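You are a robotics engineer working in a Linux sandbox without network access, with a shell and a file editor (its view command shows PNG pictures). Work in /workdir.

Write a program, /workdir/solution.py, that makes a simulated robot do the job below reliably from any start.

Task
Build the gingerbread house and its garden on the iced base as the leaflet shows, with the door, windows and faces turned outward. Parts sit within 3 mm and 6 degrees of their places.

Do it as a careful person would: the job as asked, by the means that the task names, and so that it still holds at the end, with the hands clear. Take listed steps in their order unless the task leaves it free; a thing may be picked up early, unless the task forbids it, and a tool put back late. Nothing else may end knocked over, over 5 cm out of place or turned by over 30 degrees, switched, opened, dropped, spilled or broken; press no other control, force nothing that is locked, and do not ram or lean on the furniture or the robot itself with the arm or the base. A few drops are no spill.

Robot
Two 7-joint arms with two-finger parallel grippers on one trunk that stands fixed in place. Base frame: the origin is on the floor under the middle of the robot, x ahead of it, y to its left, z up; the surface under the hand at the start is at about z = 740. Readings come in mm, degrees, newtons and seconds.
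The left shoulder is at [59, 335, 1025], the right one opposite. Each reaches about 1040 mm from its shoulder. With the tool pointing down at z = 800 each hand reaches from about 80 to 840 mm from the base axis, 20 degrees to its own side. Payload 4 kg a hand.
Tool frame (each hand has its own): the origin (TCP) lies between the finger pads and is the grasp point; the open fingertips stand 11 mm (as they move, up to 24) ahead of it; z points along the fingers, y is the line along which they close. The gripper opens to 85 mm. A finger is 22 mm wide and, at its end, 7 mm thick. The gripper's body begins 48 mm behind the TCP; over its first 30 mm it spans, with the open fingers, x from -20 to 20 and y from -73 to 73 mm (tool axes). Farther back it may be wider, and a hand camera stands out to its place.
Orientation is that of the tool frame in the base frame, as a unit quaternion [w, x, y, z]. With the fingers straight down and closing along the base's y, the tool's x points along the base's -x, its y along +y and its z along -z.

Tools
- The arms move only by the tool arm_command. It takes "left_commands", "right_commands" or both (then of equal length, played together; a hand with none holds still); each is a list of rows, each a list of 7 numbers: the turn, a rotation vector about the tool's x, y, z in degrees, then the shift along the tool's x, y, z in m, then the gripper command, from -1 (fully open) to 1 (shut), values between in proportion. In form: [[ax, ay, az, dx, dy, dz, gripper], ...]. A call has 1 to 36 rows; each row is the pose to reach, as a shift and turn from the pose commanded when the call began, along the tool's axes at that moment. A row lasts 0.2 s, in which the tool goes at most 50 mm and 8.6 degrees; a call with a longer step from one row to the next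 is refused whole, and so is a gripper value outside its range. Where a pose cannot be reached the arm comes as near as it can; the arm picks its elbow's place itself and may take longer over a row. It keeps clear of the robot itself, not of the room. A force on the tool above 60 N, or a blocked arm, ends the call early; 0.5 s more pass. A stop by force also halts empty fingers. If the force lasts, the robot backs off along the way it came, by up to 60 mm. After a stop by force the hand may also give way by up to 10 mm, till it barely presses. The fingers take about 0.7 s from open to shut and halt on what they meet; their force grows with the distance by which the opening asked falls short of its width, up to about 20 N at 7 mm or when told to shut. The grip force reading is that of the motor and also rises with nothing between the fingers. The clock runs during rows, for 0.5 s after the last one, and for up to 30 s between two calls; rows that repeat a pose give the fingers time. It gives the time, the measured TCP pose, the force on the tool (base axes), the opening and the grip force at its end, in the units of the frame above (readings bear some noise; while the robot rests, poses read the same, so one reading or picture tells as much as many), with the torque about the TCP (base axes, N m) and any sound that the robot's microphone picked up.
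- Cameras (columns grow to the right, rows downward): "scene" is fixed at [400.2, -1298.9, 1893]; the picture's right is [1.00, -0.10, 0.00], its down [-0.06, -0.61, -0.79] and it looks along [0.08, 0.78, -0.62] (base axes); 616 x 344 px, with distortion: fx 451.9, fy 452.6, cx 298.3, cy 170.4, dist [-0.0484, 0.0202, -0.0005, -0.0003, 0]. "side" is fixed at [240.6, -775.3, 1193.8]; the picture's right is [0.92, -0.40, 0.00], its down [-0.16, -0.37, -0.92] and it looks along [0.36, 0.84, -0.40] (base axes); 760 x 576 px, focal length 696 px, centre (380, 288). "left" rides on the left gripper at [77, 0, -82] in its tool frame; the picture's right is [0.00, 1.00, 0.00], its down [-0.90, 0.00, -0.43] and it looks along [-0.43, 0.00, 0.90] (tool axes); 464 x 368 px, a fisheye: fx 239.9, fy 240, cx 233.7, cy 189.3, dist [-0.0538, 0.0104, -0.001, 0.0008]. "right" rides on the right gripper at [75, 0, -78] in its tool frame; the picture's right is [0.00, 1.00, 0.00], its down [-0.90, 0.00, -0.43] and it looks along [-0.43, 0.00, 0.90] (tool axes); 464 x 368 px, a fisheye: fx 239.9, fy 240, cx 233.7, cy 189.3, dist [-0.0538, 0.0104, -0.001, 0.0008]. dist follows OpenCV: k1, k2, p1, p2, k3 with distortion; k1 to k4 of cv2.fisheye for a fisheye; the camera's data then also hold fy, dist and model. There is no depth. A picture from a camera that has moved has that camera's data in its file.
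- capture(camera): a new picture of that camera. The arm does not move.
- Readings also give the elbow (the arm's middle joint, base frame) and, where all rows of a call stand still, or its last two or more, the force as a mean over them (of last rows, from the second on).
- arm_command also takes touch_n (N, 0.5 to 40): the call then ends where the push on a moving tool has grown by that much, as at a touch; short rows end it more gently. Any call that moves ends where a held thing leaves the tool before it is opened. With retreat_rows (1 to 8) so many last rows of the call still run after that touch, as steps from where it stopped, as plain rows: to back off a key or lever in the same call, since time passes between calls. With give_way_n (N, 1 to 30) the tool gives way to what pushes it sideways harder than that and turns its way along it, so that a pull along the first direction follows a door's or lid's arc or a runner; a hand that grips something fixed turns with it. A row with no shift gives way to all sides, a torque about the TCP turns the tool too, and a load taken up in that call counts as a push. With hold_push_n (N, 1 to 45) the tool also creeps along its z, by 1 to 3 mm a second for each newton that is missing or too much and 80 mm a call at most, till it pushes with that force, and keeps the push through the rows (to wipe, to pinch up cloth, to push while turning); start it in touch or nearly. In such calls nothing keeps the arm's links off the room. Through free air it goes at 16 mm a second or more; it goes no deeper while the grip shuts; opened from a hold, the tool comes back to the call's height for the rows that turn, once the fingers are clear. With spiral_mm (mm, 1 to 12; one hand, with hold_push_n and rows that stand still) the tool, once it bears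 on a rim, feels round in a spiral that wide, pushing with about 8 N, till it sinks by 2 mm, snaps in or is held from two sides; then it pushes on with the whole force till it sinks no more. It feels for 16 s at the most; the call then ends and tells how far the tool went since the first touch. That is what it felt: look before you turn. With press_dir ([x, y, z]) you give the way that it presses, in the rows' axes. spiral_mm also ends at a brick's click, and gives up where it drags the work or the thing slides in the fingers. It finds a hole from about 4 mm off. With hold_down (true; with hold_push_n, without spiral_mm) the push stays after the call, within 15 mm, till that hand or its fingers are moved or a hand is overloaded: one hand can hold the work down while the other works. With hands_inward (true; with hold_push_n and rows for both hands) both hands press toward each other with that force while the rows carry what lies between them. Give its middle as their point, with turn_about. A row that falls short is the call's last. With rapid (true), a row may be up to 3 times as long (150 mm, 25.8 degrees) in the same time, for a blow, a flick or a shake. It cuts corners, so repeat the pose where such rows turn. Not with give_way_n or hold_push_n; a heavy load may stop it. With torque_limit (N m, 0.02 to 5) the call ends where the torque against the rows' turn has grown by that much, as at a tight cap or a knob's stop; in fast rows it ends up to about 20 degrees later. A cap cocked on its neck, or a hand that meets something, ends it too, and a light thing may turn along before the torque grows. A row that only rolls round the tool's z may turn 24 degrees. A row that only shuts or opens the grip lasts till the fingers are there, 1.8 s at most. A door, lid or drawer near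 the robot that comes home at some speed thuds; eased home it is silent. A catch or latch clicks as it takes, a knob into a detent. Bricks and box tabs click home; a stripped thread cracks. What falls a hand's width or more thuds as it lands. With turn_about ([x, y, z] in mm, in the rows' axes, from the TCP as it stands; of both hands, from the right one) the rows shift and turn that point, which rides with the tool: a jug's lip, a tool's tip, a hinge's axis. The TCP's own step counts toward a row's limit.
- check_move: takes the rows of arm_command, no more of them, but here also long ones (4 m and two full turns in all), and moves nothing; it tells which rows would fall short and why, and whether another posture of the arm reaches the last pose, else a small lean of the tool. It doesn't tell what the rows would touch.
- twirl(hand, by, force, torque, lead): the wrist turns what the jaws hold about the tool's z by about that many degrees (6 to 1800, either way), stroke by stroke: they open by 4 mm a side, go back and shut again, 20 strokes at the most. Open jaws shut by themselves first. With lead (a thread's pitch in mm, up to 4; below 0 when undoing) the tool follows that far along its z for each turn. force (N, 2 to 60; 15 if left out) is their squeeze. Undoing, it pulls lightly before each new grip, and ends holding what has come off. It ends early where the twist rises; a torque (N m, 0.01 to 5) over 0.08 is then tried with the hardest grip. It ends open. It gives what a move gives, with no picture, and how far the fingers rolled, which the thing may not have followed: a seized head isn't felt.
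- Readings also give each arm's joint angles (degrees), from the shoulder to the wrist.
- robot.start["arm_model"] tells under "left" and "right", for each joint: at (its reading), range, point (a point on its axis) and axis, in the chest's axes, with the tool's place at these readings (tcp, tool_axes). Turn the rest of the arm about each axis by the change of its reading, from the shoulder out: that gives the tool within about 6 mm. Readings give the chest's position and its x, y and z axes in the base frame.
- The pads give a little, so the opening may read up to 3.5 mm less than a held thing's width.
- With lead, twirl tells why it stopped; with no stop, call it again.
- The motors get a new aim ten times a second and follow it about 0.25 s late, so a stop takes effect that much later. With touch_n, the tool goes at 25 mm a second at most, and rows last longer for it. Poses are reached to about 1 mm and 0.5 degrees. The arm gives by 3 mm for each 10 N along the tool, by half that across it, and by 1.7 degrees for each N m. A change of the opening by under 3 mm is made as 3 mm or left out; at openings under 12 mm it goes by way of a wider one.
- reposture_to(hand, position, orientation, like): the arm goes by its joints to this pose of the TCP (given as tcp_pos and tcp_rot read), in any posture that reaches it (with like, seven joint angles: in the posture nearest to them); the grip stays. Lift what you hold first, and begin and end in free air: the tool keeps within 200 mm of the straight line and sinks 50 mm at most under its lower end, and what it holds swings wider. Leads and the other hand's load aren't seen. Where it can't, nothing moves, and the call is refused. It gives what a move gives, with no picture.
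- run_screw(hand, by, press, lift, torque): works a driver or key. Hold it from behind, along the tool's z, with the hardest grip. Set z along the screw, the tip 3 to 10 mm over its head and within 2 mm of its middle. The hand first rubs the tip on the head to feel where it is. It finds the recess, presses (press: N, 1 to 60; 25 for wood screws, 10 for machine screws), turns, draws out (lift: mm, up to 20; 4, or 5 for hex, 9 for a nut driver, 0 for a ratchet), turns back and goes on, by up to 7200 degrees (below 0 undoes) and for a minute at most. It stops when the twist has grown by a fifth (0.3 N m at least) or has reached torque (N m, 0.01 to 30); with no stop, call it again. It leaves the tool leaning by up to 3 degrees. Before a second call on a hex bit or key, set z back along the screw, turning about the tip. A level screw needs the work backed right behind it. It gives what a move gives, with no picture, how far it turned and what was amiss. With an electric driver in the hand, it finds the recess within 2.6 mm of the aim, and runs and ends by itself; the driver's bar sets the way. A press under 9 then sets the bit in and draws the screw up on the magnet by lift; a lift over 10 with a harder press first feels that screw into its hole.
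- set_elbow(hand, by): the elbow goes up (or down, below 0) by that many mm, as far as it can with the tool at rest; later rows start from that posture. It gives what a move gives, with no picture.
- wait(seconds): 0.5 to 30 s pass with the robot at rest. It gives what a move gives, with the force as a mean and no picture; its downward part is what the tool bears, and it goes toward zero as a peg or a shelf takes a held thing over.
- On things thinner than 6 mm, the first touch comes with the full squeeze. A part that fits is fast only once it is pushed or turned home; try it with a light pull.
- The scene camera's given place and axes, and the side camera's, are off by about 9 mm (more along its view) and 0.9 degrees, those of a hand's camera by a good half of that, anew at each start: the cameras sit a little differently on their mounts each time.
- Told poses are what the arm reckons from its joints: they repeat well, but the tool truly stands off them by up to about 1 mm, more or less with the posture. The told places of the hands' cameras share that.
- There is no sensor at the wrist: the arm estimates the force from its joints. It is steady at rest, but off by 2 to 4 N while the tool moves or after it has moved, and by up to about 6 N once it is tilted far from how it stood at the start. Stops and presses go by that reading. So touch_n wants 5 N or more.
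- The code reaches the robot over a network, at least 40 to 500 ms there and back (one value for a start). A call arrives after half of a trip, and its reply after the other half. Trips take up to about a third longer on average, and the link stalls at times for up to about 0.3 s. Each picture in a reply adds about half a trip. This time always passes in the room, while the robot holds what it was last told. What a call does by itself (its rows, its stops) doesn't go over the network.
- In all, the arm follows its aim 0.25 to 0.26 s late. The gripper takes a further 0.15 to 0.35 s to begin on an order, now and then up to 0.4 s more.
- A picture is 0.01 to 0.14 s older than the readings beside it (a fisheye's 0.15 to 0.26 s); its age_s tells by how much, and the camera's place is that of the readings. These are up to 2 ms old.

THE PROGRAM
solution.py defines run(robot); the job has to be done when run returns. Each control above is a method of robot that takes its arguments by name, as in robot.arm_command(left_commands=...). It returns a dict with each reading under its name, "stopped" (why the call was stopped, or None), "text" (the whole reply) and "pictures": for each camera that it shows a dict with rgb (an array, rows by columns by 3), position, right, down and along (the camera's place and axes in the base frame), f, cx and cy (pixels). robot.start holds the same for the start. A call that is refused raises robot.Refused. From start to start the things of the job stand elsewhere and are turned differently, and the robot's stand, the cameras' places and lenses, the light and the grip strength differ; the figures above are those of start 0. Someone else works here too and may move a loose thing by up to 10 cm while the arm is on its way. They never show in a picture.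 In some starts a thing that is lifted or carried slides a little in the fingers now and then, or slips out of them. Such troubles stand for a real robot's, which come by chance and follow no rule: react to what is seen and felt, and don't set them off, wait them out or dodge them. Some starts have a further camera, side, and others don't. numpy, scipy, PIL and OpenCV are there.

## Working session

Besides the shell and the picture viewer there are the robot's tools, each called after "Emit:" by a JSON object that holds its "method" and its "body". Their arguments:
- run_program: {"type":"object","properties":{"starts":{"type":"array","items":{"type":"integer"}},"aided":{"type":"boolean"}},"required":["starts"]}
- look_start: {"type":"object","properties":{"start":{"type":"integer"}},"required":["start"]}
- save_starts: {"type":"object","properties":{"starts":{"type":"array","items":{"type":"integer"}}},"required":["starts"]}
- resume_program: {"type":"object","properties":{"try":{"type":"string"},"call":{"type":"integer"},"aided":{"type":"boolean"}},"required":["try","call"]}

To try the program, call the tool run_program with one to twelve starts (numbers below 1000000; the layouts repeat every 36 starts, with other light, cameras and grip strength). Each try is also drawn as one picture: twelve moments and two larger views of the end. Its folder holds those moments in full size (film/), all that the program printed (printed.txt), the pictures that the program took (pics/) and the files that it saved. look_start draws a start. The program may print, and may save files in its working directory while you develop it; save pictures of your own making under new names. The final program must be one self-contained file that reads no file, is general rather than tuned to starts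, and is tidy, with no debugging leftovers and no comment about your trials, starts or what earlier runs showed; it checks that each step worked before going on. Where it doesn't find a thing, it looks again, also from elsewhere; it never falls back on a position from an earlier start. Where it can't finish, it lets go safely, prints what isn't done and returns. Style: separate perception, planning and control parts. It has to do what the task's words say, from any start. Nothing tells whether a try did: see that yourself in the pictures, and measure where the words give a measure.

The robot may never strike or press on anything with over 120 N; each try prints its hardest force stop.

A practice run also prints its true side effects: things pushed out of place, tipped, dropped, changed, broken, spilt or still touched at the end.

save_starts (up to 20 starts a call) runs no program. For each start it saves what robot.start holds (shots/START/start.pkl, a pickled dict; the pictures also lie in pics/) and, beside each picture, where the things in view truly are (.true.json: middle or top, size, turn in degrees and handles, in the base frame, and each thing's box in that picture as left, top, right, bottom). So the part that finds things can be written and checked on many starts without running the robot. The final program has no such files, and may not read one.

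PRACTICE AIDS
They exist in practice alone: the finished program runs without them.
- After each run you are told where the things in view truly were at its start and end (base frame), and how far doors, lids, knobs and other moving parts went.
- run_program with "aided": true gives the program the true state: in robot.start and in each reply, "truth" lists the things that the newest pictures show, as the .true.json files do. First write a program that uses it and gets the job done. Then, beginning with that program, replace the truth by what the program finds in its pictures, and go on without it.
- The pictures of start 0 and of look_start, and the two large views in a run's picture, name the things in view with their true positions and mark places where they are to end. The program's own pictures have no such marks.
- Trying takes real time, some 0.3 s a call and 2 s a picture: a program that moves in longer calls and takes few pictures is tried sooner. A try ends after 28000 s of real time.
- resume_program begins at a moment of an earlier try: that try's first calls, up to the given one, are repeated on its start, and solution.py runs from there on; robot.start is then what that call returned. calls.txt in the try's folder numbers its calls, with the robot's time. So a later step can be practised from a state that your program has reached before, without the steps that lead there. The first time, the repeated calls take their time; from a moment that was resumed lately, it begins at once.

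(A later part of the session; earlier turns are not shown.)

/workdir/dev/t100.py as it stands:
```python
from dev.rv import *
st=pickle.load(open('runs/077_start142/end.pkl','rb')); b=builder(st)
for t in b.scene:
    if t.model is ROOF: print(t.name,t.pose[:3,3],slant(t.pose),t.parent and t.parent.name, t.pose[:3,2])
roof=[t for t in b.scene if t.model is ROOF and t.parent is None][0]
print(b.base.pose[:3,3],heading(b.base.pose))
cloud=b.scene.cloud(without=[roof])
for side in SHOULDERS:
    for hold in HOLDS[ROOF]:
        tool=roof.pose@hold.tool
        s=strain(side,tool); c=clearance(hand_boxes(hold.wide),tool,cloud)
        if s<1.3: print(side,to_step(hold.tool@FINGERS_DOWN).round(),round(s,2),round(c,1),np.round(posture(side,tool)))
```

```bash
cd /workdir && sed -n 330,480p src/3_perception.py; grep -n "HOOK" src/*.py
```

```text
        for k, owner in enumerate(owners):
            owner.values = owner.values + step[6 + 13 * k:19 + 13 * k]
        for view in views:
            view.update()
    base.put(origin @ from_step(total), None)
    return [float((np.abs(offsets) < 0.8).sum()) / max(count, 20) for offsets, count in zip(all_offsets, counts)]


def find_rectangles(view, size, wanted, unwanted, angles):
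    """Poses of the likeliest level rectangles of a colour."""
    spacing = 4.0
    grid = plan_grid(WORK_AREA, spacing, TABLE_Z + size[2])
    labels = view.labels_at(grid)
    evidence = (labels & wanted > 0).astype(np.float32) - (labels & unwanted > 0)
    half = int(math.hypot(*size[:2]) / 2 / spacing) + 6
    x, y = np.mgrid[-half:half + 1, -half:half + 1] * spacing
    scores = []
    for angle in angles:
        c, s = direction(angle)[:2]
        beyond = np.maximum(np.abs(c * x + s * y) - size[0] / 2, np.abs(c * y - s * x) - size[1] / 2)
        inside, ring = beyond < 0, (beyond >= 0) & (beyond < 18)
        kernel = (inside / inside.sum() - 0.6 * ring / ring.sum()).astype(np.float32)
        scores.append(cv2.filter2D(evidence, -1, kernel, borderType=cv2.BORDER_CONSTANT))
    best, turn, poses = np.max(scores, axis=0), np.argmax(scores, axis=0), []
    while len(poses) < 8 and best.max() > 0.45:
        cell = np.unravel_index(best.argmax(), best.shape)
        poses.append(frame(*grid[cell], rz=angles[turn[cell]]))
        best[norm(grid - grid[cell], axis=2) < max(min(size[:2]) * 0.9, 80)] = 0
    return poses


def supports(scene, model):
    """The boards on which a thing may have come to lie."""
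    models = {ROOF: (BASE, RACK), STICK: (BASE, RACK, ROOF)}.get(model, ())
    return [thing for thing in scene if thing.model in models and thing.parent is None]


def ground(boards, points):
    """The height above the table of what lies under each point."""
    heights = np.zeros(len(points))
    for board in boards:
        over = (np.abs(apply(inverse(level(board.pose)), points)) < board.model.bounds[1] - 2)[:, :2].all(1)
        heights = np.maximum(heights, over * BOARD_HEIGHTS[board.model])
    return heights


def resting_poses(scene, model, pose):
    """How a thing may lie there: level on the table, on a board or across its edge."""
    flat, planes = on_table(model, pose), {(0.0, 0.0, 0.0)}
    underside = plan_grid(model.bounds.T[:2] + (0, 1), 4.0, 1.0).reshape(-1, 3)
    heights = ground(supports(scene, model), apply(flat, underside))
    for x, y in circle(0, 0, 8, 4) * int(heights.any()):
        planes.add(tuple(linprog((x, y, 1), -underside, -heights, bounds=(None, None)).x.round(3)))
    return [flat @ frame(z=z, rx=math.degrees(b), ry=-math.degrees(a)) for a, b, z in planes]


def best_fit(fits):
    return max(fits, key=lambda fit: fit.hits / (fit.count + 100), default=Fit())


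def locate(scene, views, thing):
    """Searches the pictures for a thing on the table, and moves it there. Tells whether it was found."""
    *footprint, turns = FOOTPRINTS[thing.model]
    others = scene.cloud(without=scene.family(thing) + supports(scene, thing.model) + [scene["peppermint stick"]])
    sigma = {BASE: (15, 15, 6, 3, 3, 5), LEAFLET: (15, 15, 0.1, 0.1, 0.1, 3)}.get(thing.model, (15, 15, 4, 0.7, 0.7, 5))
    fits = []
    for view in views:
        for pose, turn in itertools.product(find_rectangles(view, *footprint), turns):
            if (norm(others - pose[:3, 3], axis=1) > 30).all():
                for start in resting_poses(scene, thing.model, pose @ frame(rz=turn)):
                    in_line = shifted(start, view.at_height(view.project(pose[:3, 3]), max(start[2, 3], pose[2, 3])) - pose[:3, 3])
                    in_line[2] = start[2]
                    fits.append(scene.fit([view], thing, sigma, (10, 5, 3, 2), start=in_line @ inverse(thing.pose)))
    best = best_fit(fits)
    if best.hits >= 40 and best.score > 0.5:
        thing.correct(best.change)
        return True
    return False


def confirm(scene, views, thing):
    """Refits a thing that lies on the table. Tells whether it is about where it was thought to be."""
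    members = [member for member in scene.family(thing) if member.model not in (CANE, STICK)]
    fit = best_fit(scene.fit(views, thing, FLAT, (10, 5, 3, 2), None, start @ inverse(thing.pose), members)
                   for start in resting_poses(scene, thing.model, thing.pose) + [thing.pose] * (thing.model is ROOF))
    if fit.score > 0.5:
        thing.correct(fit.change)
    return fit.score > 0.5


def register(scene, view):
    """Refits the base, which may have slid, to one picture, and so takes up the arm's error there. False if it is gone."""
    base = scene["base"]
    tight, loose = (scene.fit([view], base, sigma, radii, members=[base])
                    for sigma, radii in ((STEADY, (4, 2, 2)), (FLAT, (12, 6, 3, 2))))
    fit = loose if loose.score > 0.5 and loose.hits > 1.3 * tight.hits + 15 else tight
    if fit.score > 0.3:
        base.correct(fit.change)
    return fit.score > 0.3 or fit.count < 40


def measure(scene, view, part, sigma, about=None, starts=(np.eye(4),), least=0.4):
    """Refits a part, from the best of some motions to try first. Tells whether it was seen."""
    fit = best_fit(scene.fit([view], part, sigma, (12, 6, 3, 2), about, start) for start in starts)
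    if fit.score > least:
        part.correct(fit.change)
    if part.model is STICK:
        part.put(align_stick(view, part.pose), part.parent)
    return fit.score > least


def measure_in_hand(scene, view, part, tool):
    """Refits a held part, also one that has swung about the line along which the fingers close."""
    pads = tool @ frame(z=12)
    if part.model in ROD_IN_HAND:
        measure(scene, view, part, ROD_IN_HAND[part.model], pads, least=0.25)
    elif not measure(scene, view, part, IN_HAND, pads):
        measure(scene, view, part, IN_HAND, pads, [pads @ frame(ry=swing) @ inverse(pads) for swing in range(-24, 25, 8)])


def measure_rise(scene, view, part):
    """Refits a held part that may have been pushed up between the fingers. Tells whether it was seen."""
    return measure(scene, view, part, UPWARD, None, [frame(*part.pose[:3, 2] * rise) for rise in (0, 6, 12)], 0.25)


def measure_edge_on(scene, view, part, tool, slides):
    """Finds how a cookie has slid in its plane between the fingers, from where its brown ends in the picture."""
    fan = view.eye + np.array([(-math.sin(angle), 0, math.cos(angle)) for angle in np.arange(-0.3, 1.3, 0.002)]) @ tool[:3, :3].T * 140
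    flat = apply(inverse(part.pose), fan) * (1, 0, 1)
    rays = apply(part.pose, np.r_[flat - (0, 1, 0), flat + (0, 1, 0)]) - view.eye
    labels, own = view.labels_at(view.eye + rays[None])[0], BROWN | GREEN
    behind, colours = first_hits(solids_of(thing for thing in scene if thing is not part), view.eye, rays)
    evidence = ((labels & own > 0) & (colours & own == 0)) * 1.0 - (labels & PALE > 0)
    evidence = np.maximum(evidence, np.roll(evidence, -2))      # a blurred edge looks pale a little too early

    def worth(slide):
        covered = first_hits(solids_of([part]), view.eye - part.pose[:3, :3] @ slide, rays)[0] < behind
        return evidence[covered].sum() - np.abs(slide) @ (2.0, 0, 1.5)

    part.put(part.pose @ frame(*max(slides, key=worth)), part.parent)


def measure_stem(scene, view, cane):
    """Finds how a held cane has turned about its hook, from its pink and from how it covers the dark holes in the base."""
    base = scene["base"].pose
    pixels = view.project(apply(cane.pose, (0, 0, -TAB_DEPTH))).round() + np.mgrid[-22:23, -22:23].reshape(2, -1).T
    icing = apply(inverse(base), view.at_height(pixels, base[2, 3]))
    over_hole = np.min([norm(icing - (x, CANE_Y, 0), axis=1) for x in CANE_X], axis=0) < 4.8
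    red, green, _ = view.sample(view.rgb, pixels[None])[0].T
    dark, rays = view.sample(view.labels, pixels[None])[0] & (BROWN | DARK | TAN) > 0, view.rays(pixels)
    pink = (red - green) / (red + green + 1)
src/2_kit.py:11:HOOK = (10.0, 0.0, 50.0)    # the centre of a cane's bend
src/2_kit.py:84:    path = [(x, 0, z) for x, z in [rounded_tip, (0, HOOK[2])] + arc(HOOK[0], HOOK[2], 10.7, 160, -20, 10)]
src/2_kit.py:90:        joint = frame(*HOOK, ry=-angle) @ frame(10.7)
src/3_perception.py:484:        return cane.pose @ frame(*HOOK, *turn) @ inverse(frame(*HOOK))
```

```bash
cd /workdir && cat src/5_control.py
```

```text
# =====================================================================================
# Control
# =====================================================================================

TOUCH, SQUEEZE = 7.0, 25.0     # N
USUAL_POSTURE = (15.0, 25.0, -20.0, 80.0, 10.0, 80.0)


class Setback(Trouble):
    """A step did not work, but may at another try."""


class Dropped(Setback):
    """A part has left the fingers."""


class Arm:
    """One arm with its gripper and camera. Poses are true ones, that is, corrected by the calibration."""

    def __init__(self, robot, side, readings):
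        self.robot, self.side, self.readings = robot, side, readings
        self.sign = 1 if side == "left" else -1
        chest = make_pose(np.transpose(readings["chest axes"]), readings["chest position"])
        self.calibration = Calibration(readings["arm_model"][side], chest)
        self.aim, self.asked, self.load, self.other = self.told, 85.0, None, None

    def read(self, name):
        return self.readings["%s_%s" % (self.side, name)]

    @property
    def told(self):
        return make_pose(Rotation.from_quat(np.roll(self.read("tcp_rot"), -1)).as_matrix(), self.read("tcp_pos"))

    @property
    def pose(self):
        return self.calibration.bend(self.calibration.joint_axes(self.read("joint angles"))) @ self.told

    @property
    def opening(self):
        return self.read("gripper_width")

    @property
    def hand(self):
        return Thing("hand", hand_model(round(self.opening)), self.pose)

    @property
    def twist(self):
        angle = twist(self.side, self.told)
        return angle + 360 * round((self.sign * self.read("joint angles")[6] - angle) / 360)

    def rows(self, steps):
        return {self.side + "_commands": [[*map(float, step[3:]), *map(float, step[:3] / 1000), 1 - 2 * self.asked / 85]
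                                          for step in steps]}

    def send(self, steps, **options):
        """One call with these steps from the pose last commanded. Gives why it was stopped, if it was."""
        try:
            self.readings.update(self.robot.arm_command(**self.rows(steps), **options))
        except self.robot.Refused as refusal:
            raise Setback("a move was refused: %s" % refusal) from None
        stopped = self.readings["stopped"]
        self.aim = self.told if stopped else self.aim @ from_step(steps[-1])
        if self.load and self.read("finger_force") < (1.0 if "left the tool" in (stopped or "") else 0.4):
            raise Dropped("the %s slipped out of the hand" % self.unload(None).name)
        return stopped

    def unload(self, support):
        part, self.load = self.load, None
        part.put(part.pose, support)
        return part

    def follow(self, poses, stride=42.0, **options):
        """Moves through poses, by at most 'stride' in a row. Gives why it was stopped, if it was."""
        back = self.told @ inverse(self.pose)
        path = even_steps([self.aim] + [back @ pose for pose in poses], stride, 7.8)
        path.append(path[-1])
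        while path:
            steps = (to_step(inverse(self.aim) @ pose) for pose in path[:36])
            steps = list(itertools.takewhile(lambda step: norm(step[3:]) < 165, steps))
            path = path[len(steps):]
            if self.send(steps, **options):
                return self.readings["stopped"]
        # The commanded pose is not told; it is tracked, and drawn toward the measured one.
        miss = to_step(inverse(self.aim) @ self.told)
        self.aim = self.aim @ from_step(miss * (1.0 if norm(miss) > 4 else 0.3))
        return None

    def shift(self, shifts, stride, **options):
        """Moves by shifts from where the tool is. It is not turned, so it keeps its direction exactly."""
        start = make_pose((self.pose @ inverse(self.told) @ self.aim)[:3, :3], self.pose[:3, 3])
        return self.follow([shifted(start, shift) for shift in shifts], stride, **options)

    def go(self, way):
        if stopped := self.follow(way, 28.0 if self.load else 42.0):
            raise Setback("the %s arm was stopped: %s" % (self.side, stopped))

    def way(self, start, end, scene):
        """A way for the hand that clears the things of the scene and the other hand."""
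        cloud = np.r_[scene.cloud(without=[self.load]), apply(self.other.pose, self.other.hand.model.cloud)]
        planner = low_route if self.load and self.load.model in (ROOF, STICK) and gap(start, end)[0] > 40 else route
        return planner(self.side, start, self.twist, end, (self.opening, self.asked), self.load, cloud)

    def travel(self, pose, scene, opening=None):
        self.asked = self.asked if opening is None else opening
        for tolerance in (3, 3, 6):
            self.go(self.way(self.pose, pose, scene))
            if max(gap(self.pose, pose)) < tolerance:
                return
        raise Setback("the %s arm falls short" % self.side)

    def carry_off(self, pose, scene):
        """Lifts the load off what it rests on, and takes it to a pose of the hand."""
        rise = self.load.pose[:3, 2] * (TAB_DEPTH + 3)
        way = self.way(shifted(self.pose, rise), pose, scene)
        self.shift([rise], 6)
        self.go(way)

    def shift_both(self, own, others, **options):
        """One call in which this hand and the other go through shifts together."""
        own, others = ([np.r_[shift @ arm.aim[:3, :3], 0, 0, 0] for shift in shifts]
                       for arm, shifts in ((self, own), (self.other, others)))
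        self.send(own, **self.other.rows(others), **options)
        self.aim, self.other.aim = self.told, self.other.told

    def heave(self, shift):
        """Squeezes what lies between this hand and the other, lifts it a little, moves it, sets it down and lets go."""
        way = [pose[:3, 3] for pose in even_steps([frame(*point) for point in (0 * UP, 12 * UP, shift + 12 * UP, shift)], 10, 8)]
        way = [np.zeros(3)] * 10 + way + way[-1:]
        self.shift_both(way, way, hold_push_n=SQUEEZE, hands_inward=True)
        apart = np.outer((5, 10, 15, 15), unit((self.pose - self.other.pose)[:3, 3] * (1, 1, 0)))
        self.shift_both(apart, -apart)

    def reset_posture(self):
        """Brings an elbow that has swung inward or over the shoulder back to the outside. The hand must be in free air."""
        angles = self.read("joint angles")
        if angles[1] < 5 or angles[2] > 30:
            with contextlib.suppress(self.robot.Refused):
                self.readings.update(self.robot.reposture_to(hand=self.side, position=self.read("tcp_pos"), orientation=self.read("tcp_rot"),
                                                             like=[*USUAL_POSTURE, angles[6]]))
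            self.aim = self.told

    def grip(self, opening):
        self.asked = opening
        self.send([np.zeros(6)] * 2)

    def grasp(self, hold):
        """Closes the fingers gently; while the grip is weak, again from wide open and a little farther. Tells whether it holds."""
        for attempt in range(10):
            self.grip(hold.squeezed - hold.more * attempt)
            if self.read("finger_force") > hold.firm * (1.0 if attempt < 7 else 0.7) and self.opening > hold.width - 4:
                return True
            missed = self.opening < hold.width - 1.5
            self.grip(hold.wide)
            if missed:
                break
        return False

    def look(self):
        picture = self.robot.capture(camera=self.side)["pictures"][self.side]
        fingers = solids_of([self.hand])[:len(finger_boxes(0))]
        return View(picture, self.calibration, self.read("joint angles"), fingers + solids_of([self.other.hand]))
```

```bash
cd /workdir && sed -n 478,505p src/3_perception.py; cat dev/res.sh; cat dev/hook.py | head -80; tail -25 runs/080_start144/log.txt; ls runs/080_start144/s*.pkl | tail; ls runs/080_start155/s*.pkl | tail
```

```text
    red, green, _ = view.sample(view.rgb, pixels[None])[0].T
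    dark, rays = view.sample(view.labels, pixels[None])[0] & (BROWN | DARK | TAN) > 0, view.rays(pixels)
    pink = (red - green) / (red + green + 1)
    evidence = np.where(over_hole, 1 - 2.0 * dark, np.clip(8 * ~dark * (pink - np.median(pink[~dark])) - 0.15, -0.15, 0.3))

    def pose(turn):
        return cane.pose @ frame(*HOOK, *turn) @ inverse(frame(*HOOK))

    def worth(turn):
        return evidence[np.isfinite(CANE.solids[0].entry(pose(turn), view.eye, rays))].sum() - 0.5 * norm(turn)

    best = np.zeros(2)
    for step in (1.5, 0.3):
        best = max(best + step * np.mgrid[-5:6, -5:6].reshape(2, -1).T, key=worth)
    cane.put(pose(best), cane.parent)


def red_patches(view):
    """The pixels of each red patch that is seen from above."""
    red = cv2.morphologyEx(np.uint8(view.labels == RED), cv2.MORPH_CLOSE, np.ones((3, 3)))
    count, patches = cv2.connectedComponents(red)
    for k in range(1, count):
        pixels = np.argwhere(patches == k)[:, ::-1].astype(float)
        pixels = pixels[view.shows(pixels) & (view.rays(pixels)[:, 2] < -0.4)]
        if len(pixels) >= 20:
            yield pixels


#!/bin/bash
# res.sh RUN CALL [python body]: builds a solution that resumes from a pickled state
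d=$(ls -d /workdir/runs/$1* | head -1); f=$(printf "$d/s%03d.pkl" $2); ls $f || exit 1
cat > /workdir/dev/m_res.py <<E
def main(robot):
    b = begin(robot, '$f')
    ${3:-b.survey = lambda: None; b.build()}
E
cd /workdir && python dev/build.py dev/hook.py dev/m_res.py && python -c "import solution"
import pickle, sys, traceback, time, os
np.set_printoptions(precision=2, suppress=True, linewidth=200)
_log = open('log.txt', 'a')
def log(*a): _log.write(' '.join(map(str, a)) + '\n'); _log.flush()
class _Robot:
    def __init__(s, r, n=0): s.r = r; s.start = r.start; s.Refused = r.Refused; s.n = n; s.truth = {}; s.npic = 0; s.t = r.start.get('time_s', 0)
    def __getattr__(s, name):
        f = getattr(s.r, name)
        def call(**kw):
            s.n += 1
            rep = f(**kw)
            s.t = rep.get('time_s', s.t)
            if name == 'capture': s.pic = rep['pictures'][kw['camera']]; s.truth = rep.get('truth', [])
            txt = rep.get('text', '')
            snd = [l for l in txt.split('\n') if 'sound' in l.lower() or 'crash' in l or 'thud' in l]
            if rep.get('stopped') or snd: log('   !! call', s.n, name, rep.get('stopped'), snd)
            if rep.get('stopped'): log('      text:', txt[:700].replace('\n', ' | '))
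            return rep
        return call
G = {}
def _state(b):
    return dict(things={t.name: (t.local.copy(), getattr(t.parent, 'name', None) or getattr(t.parent, 'side', None)) for t in b.scene},
                arms={s: (a.calibration.values.copy(), a.calibration.table_colour, a.aim, a.asked, a.load and a.load.name) for s, a in b.arms.items()},
                filled=dict(b.filled), readings={k: v for k, v in b.arms['left'].readings.items() if k not in ('pictures', 'truth')}, n=G['r'].n)
def _restore(b, st):
    for n, (l, p) in st['things'].items():
        b.scene[n].local = l; b.scene[n].parent = b.arms.get(p) or b.scene.things.get(p)
    for s, (v, c, aim, asked, load) in st['arms'].items():
        a = b.arms[s]; a.calibration.values = v; a.calibration.table_colour = c; a.aim = aim; a.asked = asked; a.load = b.scene.things.get(load)
    b.filled = dict(st['filled'])
def _wrap(cls, name, before=None, after=None):
    f = getattr(cls, name) if isinstance(cls, type) else cls[name]
    def g(*a, **k):
        if before: before(*a, **k)
        r = f(*a, **k)
        if after: after(r, *a, **k)
        return r
    if isinstance(cls, type): setattr(cls, name, g)
    else: cls[name] = g
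def _after_look(v, arm):
    r = G['r']; r.npic += 1; v.tag = 'v%03d' % r.n
    pickle.dump((r.pic, arm.side, _state(G['b']), r.truth), open(v.tag + '.pkl', 'wb'))
    log('  look', v.tag, arm.side, 't', r.t)
_wrap(Arm, 'look', after=_after_look)
def _after_fit(f, scene, views, thing, sigma, radii, about=None, start=None, members=None):
    if sys._getframe(2).f_code.co_name in ('measure', 'sight', 'confirm') or (members and sigma is STEADY):
        log('    fit', thing.name, len(views), f.step, '%d/%d' % (f.hits, f.count))
_wrap(Scene, 'fit', after=_after_fit)
def _after_follow(r, arm, poses, stride=42.0, **o):
    e = to_step(inverse(poses[-1]) @ arm.pose)
    log('  move', G['r'].n, arm.side, poses[-1][:3, 3], 'err', e, 'F', arm.read('ft_force'), 'w', arm.opening, arm.read('finger_force'), 'j', np.round(arm.read('joint angles')).astype(int), 'tw %.0f' % arm.twist, 't', G['r'].t, r or '')
_wrap(Arm, 'follow', after=_after_follow)
_wrap(Arm, 'grip', after=lambda r, arm, w: log('  grip', G['r'].n, arm.side, w, arm.opening, arm.read('finger_force')))
_wrap(globals(), 'calibrate', after=lambda r, views, scene, level: log('  cal', level, np.array(r), scene['base'].pose[:3, 3], round(heading(scene['base'].pose), 2), round(slant(scene['base'].pose), 2), *['\n     %s' % a.calibration.values for a in G['b'].arms.values()]))
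_wrap(globals(), 'locate', after=lambda r, scene, views, t: log('  locate', t.name, r, t.pose[:3, 3], round(heading(t.pose), 1), round(slant(t.pose), 1), _true(t) if t.model is ROOF else ''))
_wrap(globals(), 'find_stick', after=lambda r, scene, views: log('  stick', None if r is None else (r[:3, 3], round(heading(r), 1), round(slant(r), 1))))
_wrap(globals(), 'find_trapped_stick', after=lambda r, scene, views: log('  trapped', None if r is None else (r[:3, 3], round(heading(r), 1)), [(t['centre'], t['yaw']) for t in G['r'].truth if 'stick' in t['name']]))
_wrap(Arm, 'reset_posture', before=lambda a: G.update(j0=(G['r'].n, list(a.read('joint angles')))), after=lambda r, a: G['r'].n > G['j0'][0] and log('  reposture', a.side, G['j0'], a.read('joint angles'), a.told[:3, 3]))
_wrap(Builder, 'spin', before=lambda b, c, angle: log('SPIN', c.name, round(angle, 1)))
def _true(part, pose=None):
    tr = G['r'].truth; pose = part.pose if pose is None else pose
    if not tr: return ''
    B = [t for t in tr if 'iced' in t['name']]
    if B: G['bo'] = (np.array(B[0]['centre']) - apply(G['b'].base.pose, BASE.middle)) * (1, 1, 0)
    c = apply(pose, part.model.middle); t = min(tr, key=lambda t: norm(np.array(t['centre']) - c))
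    return 'true %s %s dyaw %.1f tilt %s' % (t['name'][-8:], pose[:3, :3].T @ (np.array(t['centre']) - c - G.get('bo', 0)), (t['yaw'] - heading(pose) + 45) % 90 - 45, t['tilt'])
_wrap(globals(), "measure", after=lambda r, scene, view, part, *a, **k: log('    measured', r, part.name, _true(part)))
_wrap(globals(), 'measure_edge_on', before=lambda scene, view, part, *a: G.update(p0=part.pose), after=lambda r, scene, view, part, *a: log('    slid', to_step(inverse(G['p0']) @ part.pose)[:3], _true(part)))
_wrap(globals(), "measure_stem", before=lambda scene, view, part: G.update(p0=part.pose), after=lambda r, scene, view, part: log("    stem", to_step(inverse(G["p0"]) @ part.pose), _true(part)))
def _before_pick(b, p):
    pickle.dump(_state(b), open('s%03d.pkl' % G['r'].n, 'wb'))
    log('PICK', p.part.name, p.side, 'call', G['r'].n, 'cost %.1f' % p.cost, 'lean', p.lean, 'hold', to_step(p.hold.tool @ FINGERS_DOWN), 'cpu %.0f' % time.process_time())
_wrap(Builder, 'pick', before=_before_pick)
def _after_check(r, b, plan, looks=3):
    part = plan.pick.part; goal = b.base.pose @ plan.goal
    log('  DONE', plan.place.name, r, 'est', G.pop('est', ''), _true(part, goal))
_wrap(Place, 'accepts', after=lambda r, pl, goal, pose: G.update(est=to_step(inverse(goal) @ pose).round(1)))
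_wrap(globals(), 'end_push', after=lambda r, *a: log('NUDGE', r[0], to_step(r[1] @ FINGERS_DOWN), r[2]))
_wrap(Builder, 'put', before=lambda b, plan, parent: (log('PUT', plan.place.name, 'call', G['r'].n)))
_wrap(Builder, 'check', after=_after_check)
    fit base 1 [ 0.01 -0.07 -0.    0.    0.   -0.  ] 94/111
    measured True front cane 
    stem [ 1.31 -0.52 -0.24 -0.6  -1.5  -0.01] 
  move 453 right [436.25  85.17 837.69] err [-0.1  -0.88 -0.26 -0.01  0.06  0.17] F [0.1, 2.0, 3.4] w 26.9 7.8 j [ 42  46 -12  79  12  56  32] tw -25 t 1146.0 
  move 454 right [436.36  84.18 825.69] err [-0.7  -0.29  0.46 -0.01  0.04  0.12] F [-1.5, 1.0, 1.7] w 26.9 7.3 j [ 42  46 -12  80  13  54  32] tw -25 t 1147.9 
  look v455 right t 1147.9
    measured True front cane 
  grip 456 right 35 35.3 0.1
  move 457 right [436.02  83.62 875.72] err [-0.04 -0.38 -0.92 -0.07  0.09 -0.01] F [0.3, 0.2, 1.5] w 35.3 0.0 j [ 41  43 -13  77  12  61  33] tw -27 t 1151.9 
  move 458 right [427.97  65.68 891.52] err [-0.2   0.51 -0.91 -0.08  0.07 -0.23] F [0.7, 1.7, 0.1] w 84.8 0.0 j [ 32  35 -21  91  14  46  50] tw -45 t 1154.3 
  look v459 right t 1154.3
    fit base 1 [ 0.23 -0.19 -0.    0.   -0.   -0.01] 76/128
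    measured True front cane 
  move 460 right [450.54  59.66 930.91] err [-0.37  0.26  0.3   0.    0.05  0.1 ] F [1.2, 0.2, 1.1] w 84.8 0.0 j [ 34  37 -10  77  -4  64   8] tw 0 t 1157.3 
  look v461 right t 1157.3
    fit base 1 [-0.38 -0.62 -0.    0.   -0.    0.01] 34/83
    measured True front cane 
  move 462 right [418.42  82.22 891.52] err [ 0.01 -0.37  0.5  -0.24  0.02 -0.09] F [0.1, -1.6, 2.8] w 84.8 0.1 j [  69   38   26   87  -10   52 -104] tw 135 t 1161.5 
  look v463 right t 1161.5
    fit base 1 [-0.27  0.23 -0.   -0.    0.    0.06] 36/51
    measured True front cane 
  DONE right cane True est [ 0.4  0.  -0.  -0.4  5.6  1. ] 
  move 465 right [ 500. -210. 1160.] err [-0.47  0.7  -0.33  0.1  -0.03 -0.11] F [0.7, -0.4, -0.5] w 84.8 0.1 j [  4  22 -20  60   7 100 150] tw -145 t 1169.7 
  move 467 left [ 500.  210. 1160.] err [-0.44  0.08 -0.5   0.41  0.04 -0.13] F [-0.2, -1.0, -0.4] w 85.1 0.1 j [-19  36 -78  59  37 108 127] tw 145 t 1178.7 
END sim 1178.7 pics 116 cpu 282
runs/080_start144/s280.pkl
runs/080_start144/s296.pkl
runs/080_start144/s318.pkl
runs/080_start144/s337.pkl
runs/080_start144/s353.pkl
runs/080_start144/s372.pkl
runs/080_start144/s395.pkl
runs/080_start144/s416.pkl
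runs/080_start144/s434.pkl
runs/080_start144/s442.pkl
runs/080_start155/s204.pkl
runs/080_start155/s224.pkl
runs/080_start155/s240.pkl
runs/080_start155/s257.pkl
runs/080_start155/s278.pkl
runs/080_start155/s296.pkl
runs/080_start155/s314.pkl
runs/080_start155/s335.pkl
runs/080_start155/s355.pkl
runs/080_start155/s364.pkl
```

```bash
cd /workdir && sed 's/077_start142/080_start148/' dev/t100.py > dev/t111.py && python -m dev.t111; tail -30 runs/080_start148/log.txt
```

```text
first roof [533.8  -29.46 843.85] 40.00566508205539 base [-0.64 -0.04  0.77]
second roof [691.71  43.38 755.05] 10.6510056954863 None [0.18 0.02 0.98]
[542.06   6.06 756.  ] -176.79148876316432
left [-0.  0. 32.  0. -0.  0.] 1.16 8.4 [755.  99. 119.]
left [ -3.   0.  34.   0. -14.   0.] 0.96 10.0 [719.  86. 111.]
left [ -6.   0.  35.   0. -27.   0.] 0.8 6.1 [689.  74.  98.]
left [ -8.   0.  34.   0. -40.   0.] 0.67 0.0 [664.  70.  84.]
left [-0. -0. 32.  0. -0. 30.] 1.16 10.0 [755.  99.  89.]
left [ -3.  -1.  34.   4. -14.  30.] 1.17 11.5 [758. 100.  85.]
left [ 3.  1. 34. -4. 14. 30.] 1.17 10.3 [757.  99.  92.]
left [ -5.  -3.  35.   7. -26.  29.] 1.2 0.8 [763. 101.  82.]
left [ 5.  3. 35. -7. 26. 29.] 1.19 10.8 [761. 100.  96.]
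left [ -7.  -4.  34.  10. -39.  29.] 1.24 0.0 [770. 103.  79.]
left [  7.   4.  34. -10.  39.  29.] 1.22 10.9 [768. 102.  99.]
left [-0. -0. 32.  0. -0. 60.] 1.16 8.5 [755.  99.  59.]
left [ 1.  3. 34. -7. 13. 60.] 0.96 11.6 [718.  84.  63.]
left [  3.   5.  35. -14.  24.  59.] 0.79 12.3 [688.  70.  72.]
left [  4.   7.  34. -21.  36.  57.] 0.66 11.9 [662.  61.  86.]
left [-0. -0. 32.  0. -0. 90.] 1.16 9.6 [755.  99.  29.]
left [  0.   3.  34. -11.  11.  90.] 0.8 4.7 [689.  70.  30.]
left [  0.   6.  35. -21.  21.  88.] 0.48 1.8 [628.  46.  38.]
left [  0.   8.  34. -31.  31.  86.] 0.7 0.0 [573.  27.  62.]
left [  0.  -0.  32.   0.  -0. 120.] 1.16 8.4 [755.  99.  -1.]
left [ -1.   3.  34. -15.   8. 119.] 0.74 8.9 [678.  65.  -6.]
left [ -3.   5.  35. -28.  16. 117.] 0.47 10.1 [606.  38. -13.]
left [ -4.   7.  34. -42.  24. 114.] 0.94 0.0 [537.  15. -40.]
left [  0.  -0.  32.   0.  -0. 150.] 1.16 8.4 [755.  99. -31.]
left [ -3.   1.  34. -18.   5. 149.] 0.8 9.6 [689.  71. -40.]
left [ -5.   3.  35. -35.   9. 146.] 0.48 5.3 [629.  51. -56.]
left [ -7.   4.  34. -52.  14. 142.] 0.52 0.0 [574.  40. -84.]
left [  0.  -0.  32.   0.  -0. 180.] 1.16 8.4 [755.  99. -61.]
left [ -3.   0.  34. -22.   0. 179.] 0.96 10.0 [719.  86. -69.]
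left [ -6.   0.  35. -42.   0. 175.] 0.8 0.0 [689.  74. -82.]
left [ -8.   0.  34. -62.   0. 169.] 0.67 0.0 [664.  70. -96.]
left [   0.    0.   32.   -0.   -0. -150.] 1.16 10.0 [755.  99. -91.]
left [   3.    1.   34.  -18.   -5. -149.] 1.17 10.3 [757.  99. -88.]
left [  -3.   -1.   34.   18.    5. -149.] 1.17 11.5 [758. 100. -95.]
left [   5.    3.   35.  -35.   -9. -146.] 1.19 10.8 [761. 100. -84.]
left [  -5.   -3.   35.   35.    9. -146.] 1.2 3.3 [763. 101. -98.]
left [   7.    4.   34.  -52.  -14. -142.] 1.22 10.9 [768. 102. -81.]
left [  -7.   -4.   34.   52.   14. -142.] 1.24 0.0 [ 770.  103. -101.]
left [   0.    0.   32.   -0.   -0. -120.] 1.16 8.5 [ 755.   99. -121.]
left [   1.    3.   34.  -15.   -8. -119.] 0.96 11.6 [ 718.   84. -117.]
left [   3.    5.   35.  -28.  -16. -117.] 0.79 12.3 [ 688.   70. -108.]
left [   4.    7.   34.  -42.  -24. -114.] 0.66 11.9 [662.  61. -94.]
left [  0.   0.  32.  -0.  -0. -90.] 1.16 9.6 [ 755.   99. -151.]
left [  0.   3.  34. -11. -11. -90.] 0.93 4.7 [ 689.   70. -150.]
left [  0.   6.  35. -21. -21. -88.] 0.88 1.8 [ 628.   46. -142.]
left [  0.   8.  34. -31. -31. -86.] 0.73 0.0 [ 573.   27. -118.]
left [ -0.   0.  32.  -0.  -0. -60.] 1.16 8.4 [755.  99. 179.]
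left [ -1.   3.  34.  -7. -13. -60.] 1.07 8.9 [678.  65. 174.]
left [ -3.   5.  35. -14. -24. -59.] 1.03 4.2 [606.  38. 167.]
left [ -4.   7.  34. -21. -36. -57.] 0.94 0.0 [537.  15. 140.]
left [ -0.   0.  32.  -0.  -0. -30.] 1.16 8.4 [755.  99. 149.]
left [ -3.   1.  34.  -4. -14. -30.] 0.86 0.0 [689.  71. 140.]
left [ -5.   3.  35.  -7. -26. -29.] 0.76 0.0 [629.  51. 124.]
left [ -7.   4.  34. -10. -39. -29.] 0.59 0.0 [574.  40.  96.]
right [ -3.   0.  34.   0. -14.   0.] 1.08 10.0 [721.  79. 174.]
right [ -6.   0.  35.   0. -27.   0.] 1.09 6.1 [650.  46. 177.]
right [ -8.   0.  34.   0. -40.   0.] 1.11 0.0 [ 582.   19. -179.]
right [ -3.  -1.  34.   4. -14.  30.] 1.06 11.5 [737.  89. 141.]
right [ -5.  -3.  35.   7. -26.  29.] 0.83 0.8 [683.  60. 134.]
right [ -7.  -4.  34.  10. -39.  29.] 0.72 0.0 [634.  41. 116.]
right [ -1.  -3.  34.   7. -13.  60.] 1.24 8.9 [770.  95. 110.]
right [ -3.  -5.  35.  14. -24.  59.] 1.12 9.8 [748.  91. 105.]
right [ -4.  -7.  34.  21. -36.  57.] 1.02 11.6 [730.  86.  99.]
right [ -1.   3.  34. -15.   8. 119.] 1.14 8.9 [752.  92.  57.]
right [ -3.   5.  35. -28.  16. 117.] 0.93 10.1 [713.  77.  69.]
right [ -4.   7.  34. -42.  24. 114.] 0.75 0.0 [679.  67.  86.]
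right [ -3.   1.  34. -18.   5. 149.] 1.0 9.6 [727.  83.  27.]
right [ -5.   3.  35. -35.   9. 146.] 0.65 5.3 [661.  53.  42.]
right [ -7.   4.  34. -52.  14. 142.] 0.52 0.0 [600.  36.  68.]
right [ -3.   0.  34. -22.   0. 179.] 0.97 10.0 [721.  79.  -6.]
right [ -6.   0.  35. -42.   0. 175.] 0.59 0.0 [650.  46.  -3.]
right [ -8.   0.  34. -62.   0. 169.] 0.86 0.0 [582.  19.   1.]
right [  -3.   -1.   34.   18.    5. -149.] 1.06 11.5 [737.  89. -39.]
right [  -5.   -3.   35.   35.    9. -146.] 0.77 3.3 [683.  60. -46.]
right [  -7.   -4.   34.   52.   14. -142.] 0.5 0.0 [634.  41. -64.]
right [  -1.   -3.   34.   15.    8. -119.] 1.24 8.9 [770.  95. -70.]
right [  -3.   -5.   35.   28.   16. -117.] 1.12 9.8 [748.  91. -75.]
right [  -4.   -7.   34.   42.   24. -114.] 1.02 11.6 [730.  86. -81.]
right [ -1.   3.  34.  -7. -13. -60.] 1.14 8.9 [ 752.   92. -123.]
right [ -3.   5.  35. -14. -24. -59.] 0.93 4.2 [ 713.   77. -111.]
right [ -4.   7.  34. -21. -36. -57.] 0.75 0.0 [679.  67. -94.]
right [ -3.   1.  34.  -4. -14. -30.] 1.0 0.0 [ 727.   83. -153.]
right [ -5.   3.  35.  -7. -26. -29.] 0.85 0.0 [ 661.   53. -138.]
right [ -7.   4.  34. -10. -39. -29.] 0.69 0.0 [ 600.   36. -112.]
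    measured True first roof 
  DONE right roof True est [ 0.4 -0.1 -0.9  0.5  0.9 -0.2] 
PICK second roof left call 219 cost 1.2 lean 0 hold [ -7.85   0.    33.62   0.   -40.     0.  ] cpu 151
  move 220 right [ 440. -620. 1070.] err [ 0.29 -0.22 -1.45 -0.02 -0.2  -0.04] F [-0.2, 0.6, -0.2] w 84.8 0.1 j [-62  29 -43  71  19  87  41] tw -44 t 572.8 
  move 221 left [502.17 430.34 828.62] err [ 0.59  0.89 -0.46 -0.13 -0.12  0.08] F [0.7, 2.3, -0.5] w 34.9 0.0 j [-30  55  -2  74 -23  83 -31] tw -41 t 575.3 
  look v222 left t 575.3
  move 223 left [501.27 430.08 813.61] err [ 0.2  -0.15  0.5  -0.32 -0.01 -0.1 ] F [0.9, 3.6, 1.3] w 34.9 0.1 j [-30  56  -2  75 -23  81 -30] tw -40 t 577.0 
  move 224 left [501.27 430.08 773.61] err [-0.25 -0.08  0.19 -0.33 -0.02 -0.09] F [1.9, 2.7, -1.6] w 34.9 0.1 j [-30  60  -2  75 -24  78 -28] tw -39 t 580.3 
  grip 225 left 17.8 20.1 6.6
  move 226 left [501.03 429.74 788.92] err [-0.12  0.27 -0.15  0.1  -0.06  0.35] F [1.1, 3.5, -3.9] w 20.1 6.6 j [-30  59  -2  75 -23  79 -29] tw -39 t 613.3 
   !! call 228 arm_command stopped in row 19 (left hand): the held thing left the tool; the commanded pose is now the measured one []
      text: time_s: 623.1 | left_tcp_pos: [645.6, 17.9, 898.0] | left_tcp_rot: [0.042, -0.029, 0.999, 0.002] | left_ft_force: [2.4, 0.9, -1.1] | left_ft_torque: [-0.18, 0.25, -0.24] | left_gripper_width: 16.8 | left_finger_force: 0.0 | left_joint angles: [14.1, 59.8, -46.2, 48.9, 42.8, 80.2, 128.8] | left_elbow: [412.0, 249.0, 1240.1] | right_tcp_pos: [441.0, -618.2, 1070.9] | right_tcp_rot: [0.001, 0.986, 0.167, -0.002] | right_ft_force: [0.3, 0.3, 0.6] | right_ft_torque: [-0.03, 0.06, -0.1] | right_gripper_width: 84.8 | right_finger_force: 0.0 | right_joint angles: [-61.7, 28.7, -42.7, 71.5, 19.3, 86.8, 40.8] | right_elbow: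 [148.1, -507.8, 1396.3] | left joints allow a turn about the tool's z of: [50.0, -330.0] | chest position: [-0.0, 
  move 229 left [648.62 111.88 997.83] err [ 0.23  0.31 -0.06  0.01 -0.08  0.14] F [2.3, 0.4, -2.7] w 84.8 0.1 j [  1  48 -49  55  37  82 128] tw 138 t 625.0 
  look v230 left t 625.0
  find_roof (array([692.12,  42.74, 753.65]), 37.5, 10.4, '')
  move 231 left [694.28  94.58 862.57] err [ 0.61 -0.47 -0.06 -0.28 -0.1   0.17] F [-0.3, 3.2, -0.1] w 84.8 0.0 j [ -8  64 -45  54  14  64  77] tw 90 t 632.5 
  look v232 left t 632.5
  move 233 left [684.73  26.4  873.78] err [ 0.11 -0.14 -0.04  0.02 -0.1  -0.29] F [2.8, 0.3, -1.5] w 84.8 0.0 j [ 28  65 -12  30  21  86   1] tw -0 t 635.5 
  look v234 left t 635.5
  spot_roof [691.71  43.38 755.05] 10.7 
SAY Setback: the second roof slipped out of the hand.
SAY Setback: the left roof is out of reach.
SAY Setback: the left roof is out of reach.
SAY Setback: the left roof is out of reach.
SAY Setback: the left roof is out of reach.
SAY Setback: the left roof is out of reach.
SAY Stopped: the left roof is out of reach. Not done: left roof, gingerbread man, snowman, forked tree, peppermint stick, right fence, left fence, pointed tree, right cane, left cane.
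  move 235 left [ 500.  210. 1160.] err [ 0.22  0.48  0.51  0.09  0.2  -0.03] F [2.5, -0.7, -1.3] w 84.8 0.0 j [-12  27 -52  59  21 102 139] tw 145 t 664.2 
  move 236 right [ 500. -210. 1160.] err [ 1.27  0.67  0.05  0.23 -0.08  0.1 ] F [-0.8, -0.4, 0.1] w 84.8 0.1 j [-18  35 -76  59  36 108 128] tw -145 t 669.2 
END sim 669.2 pics 64 cpu 210
```

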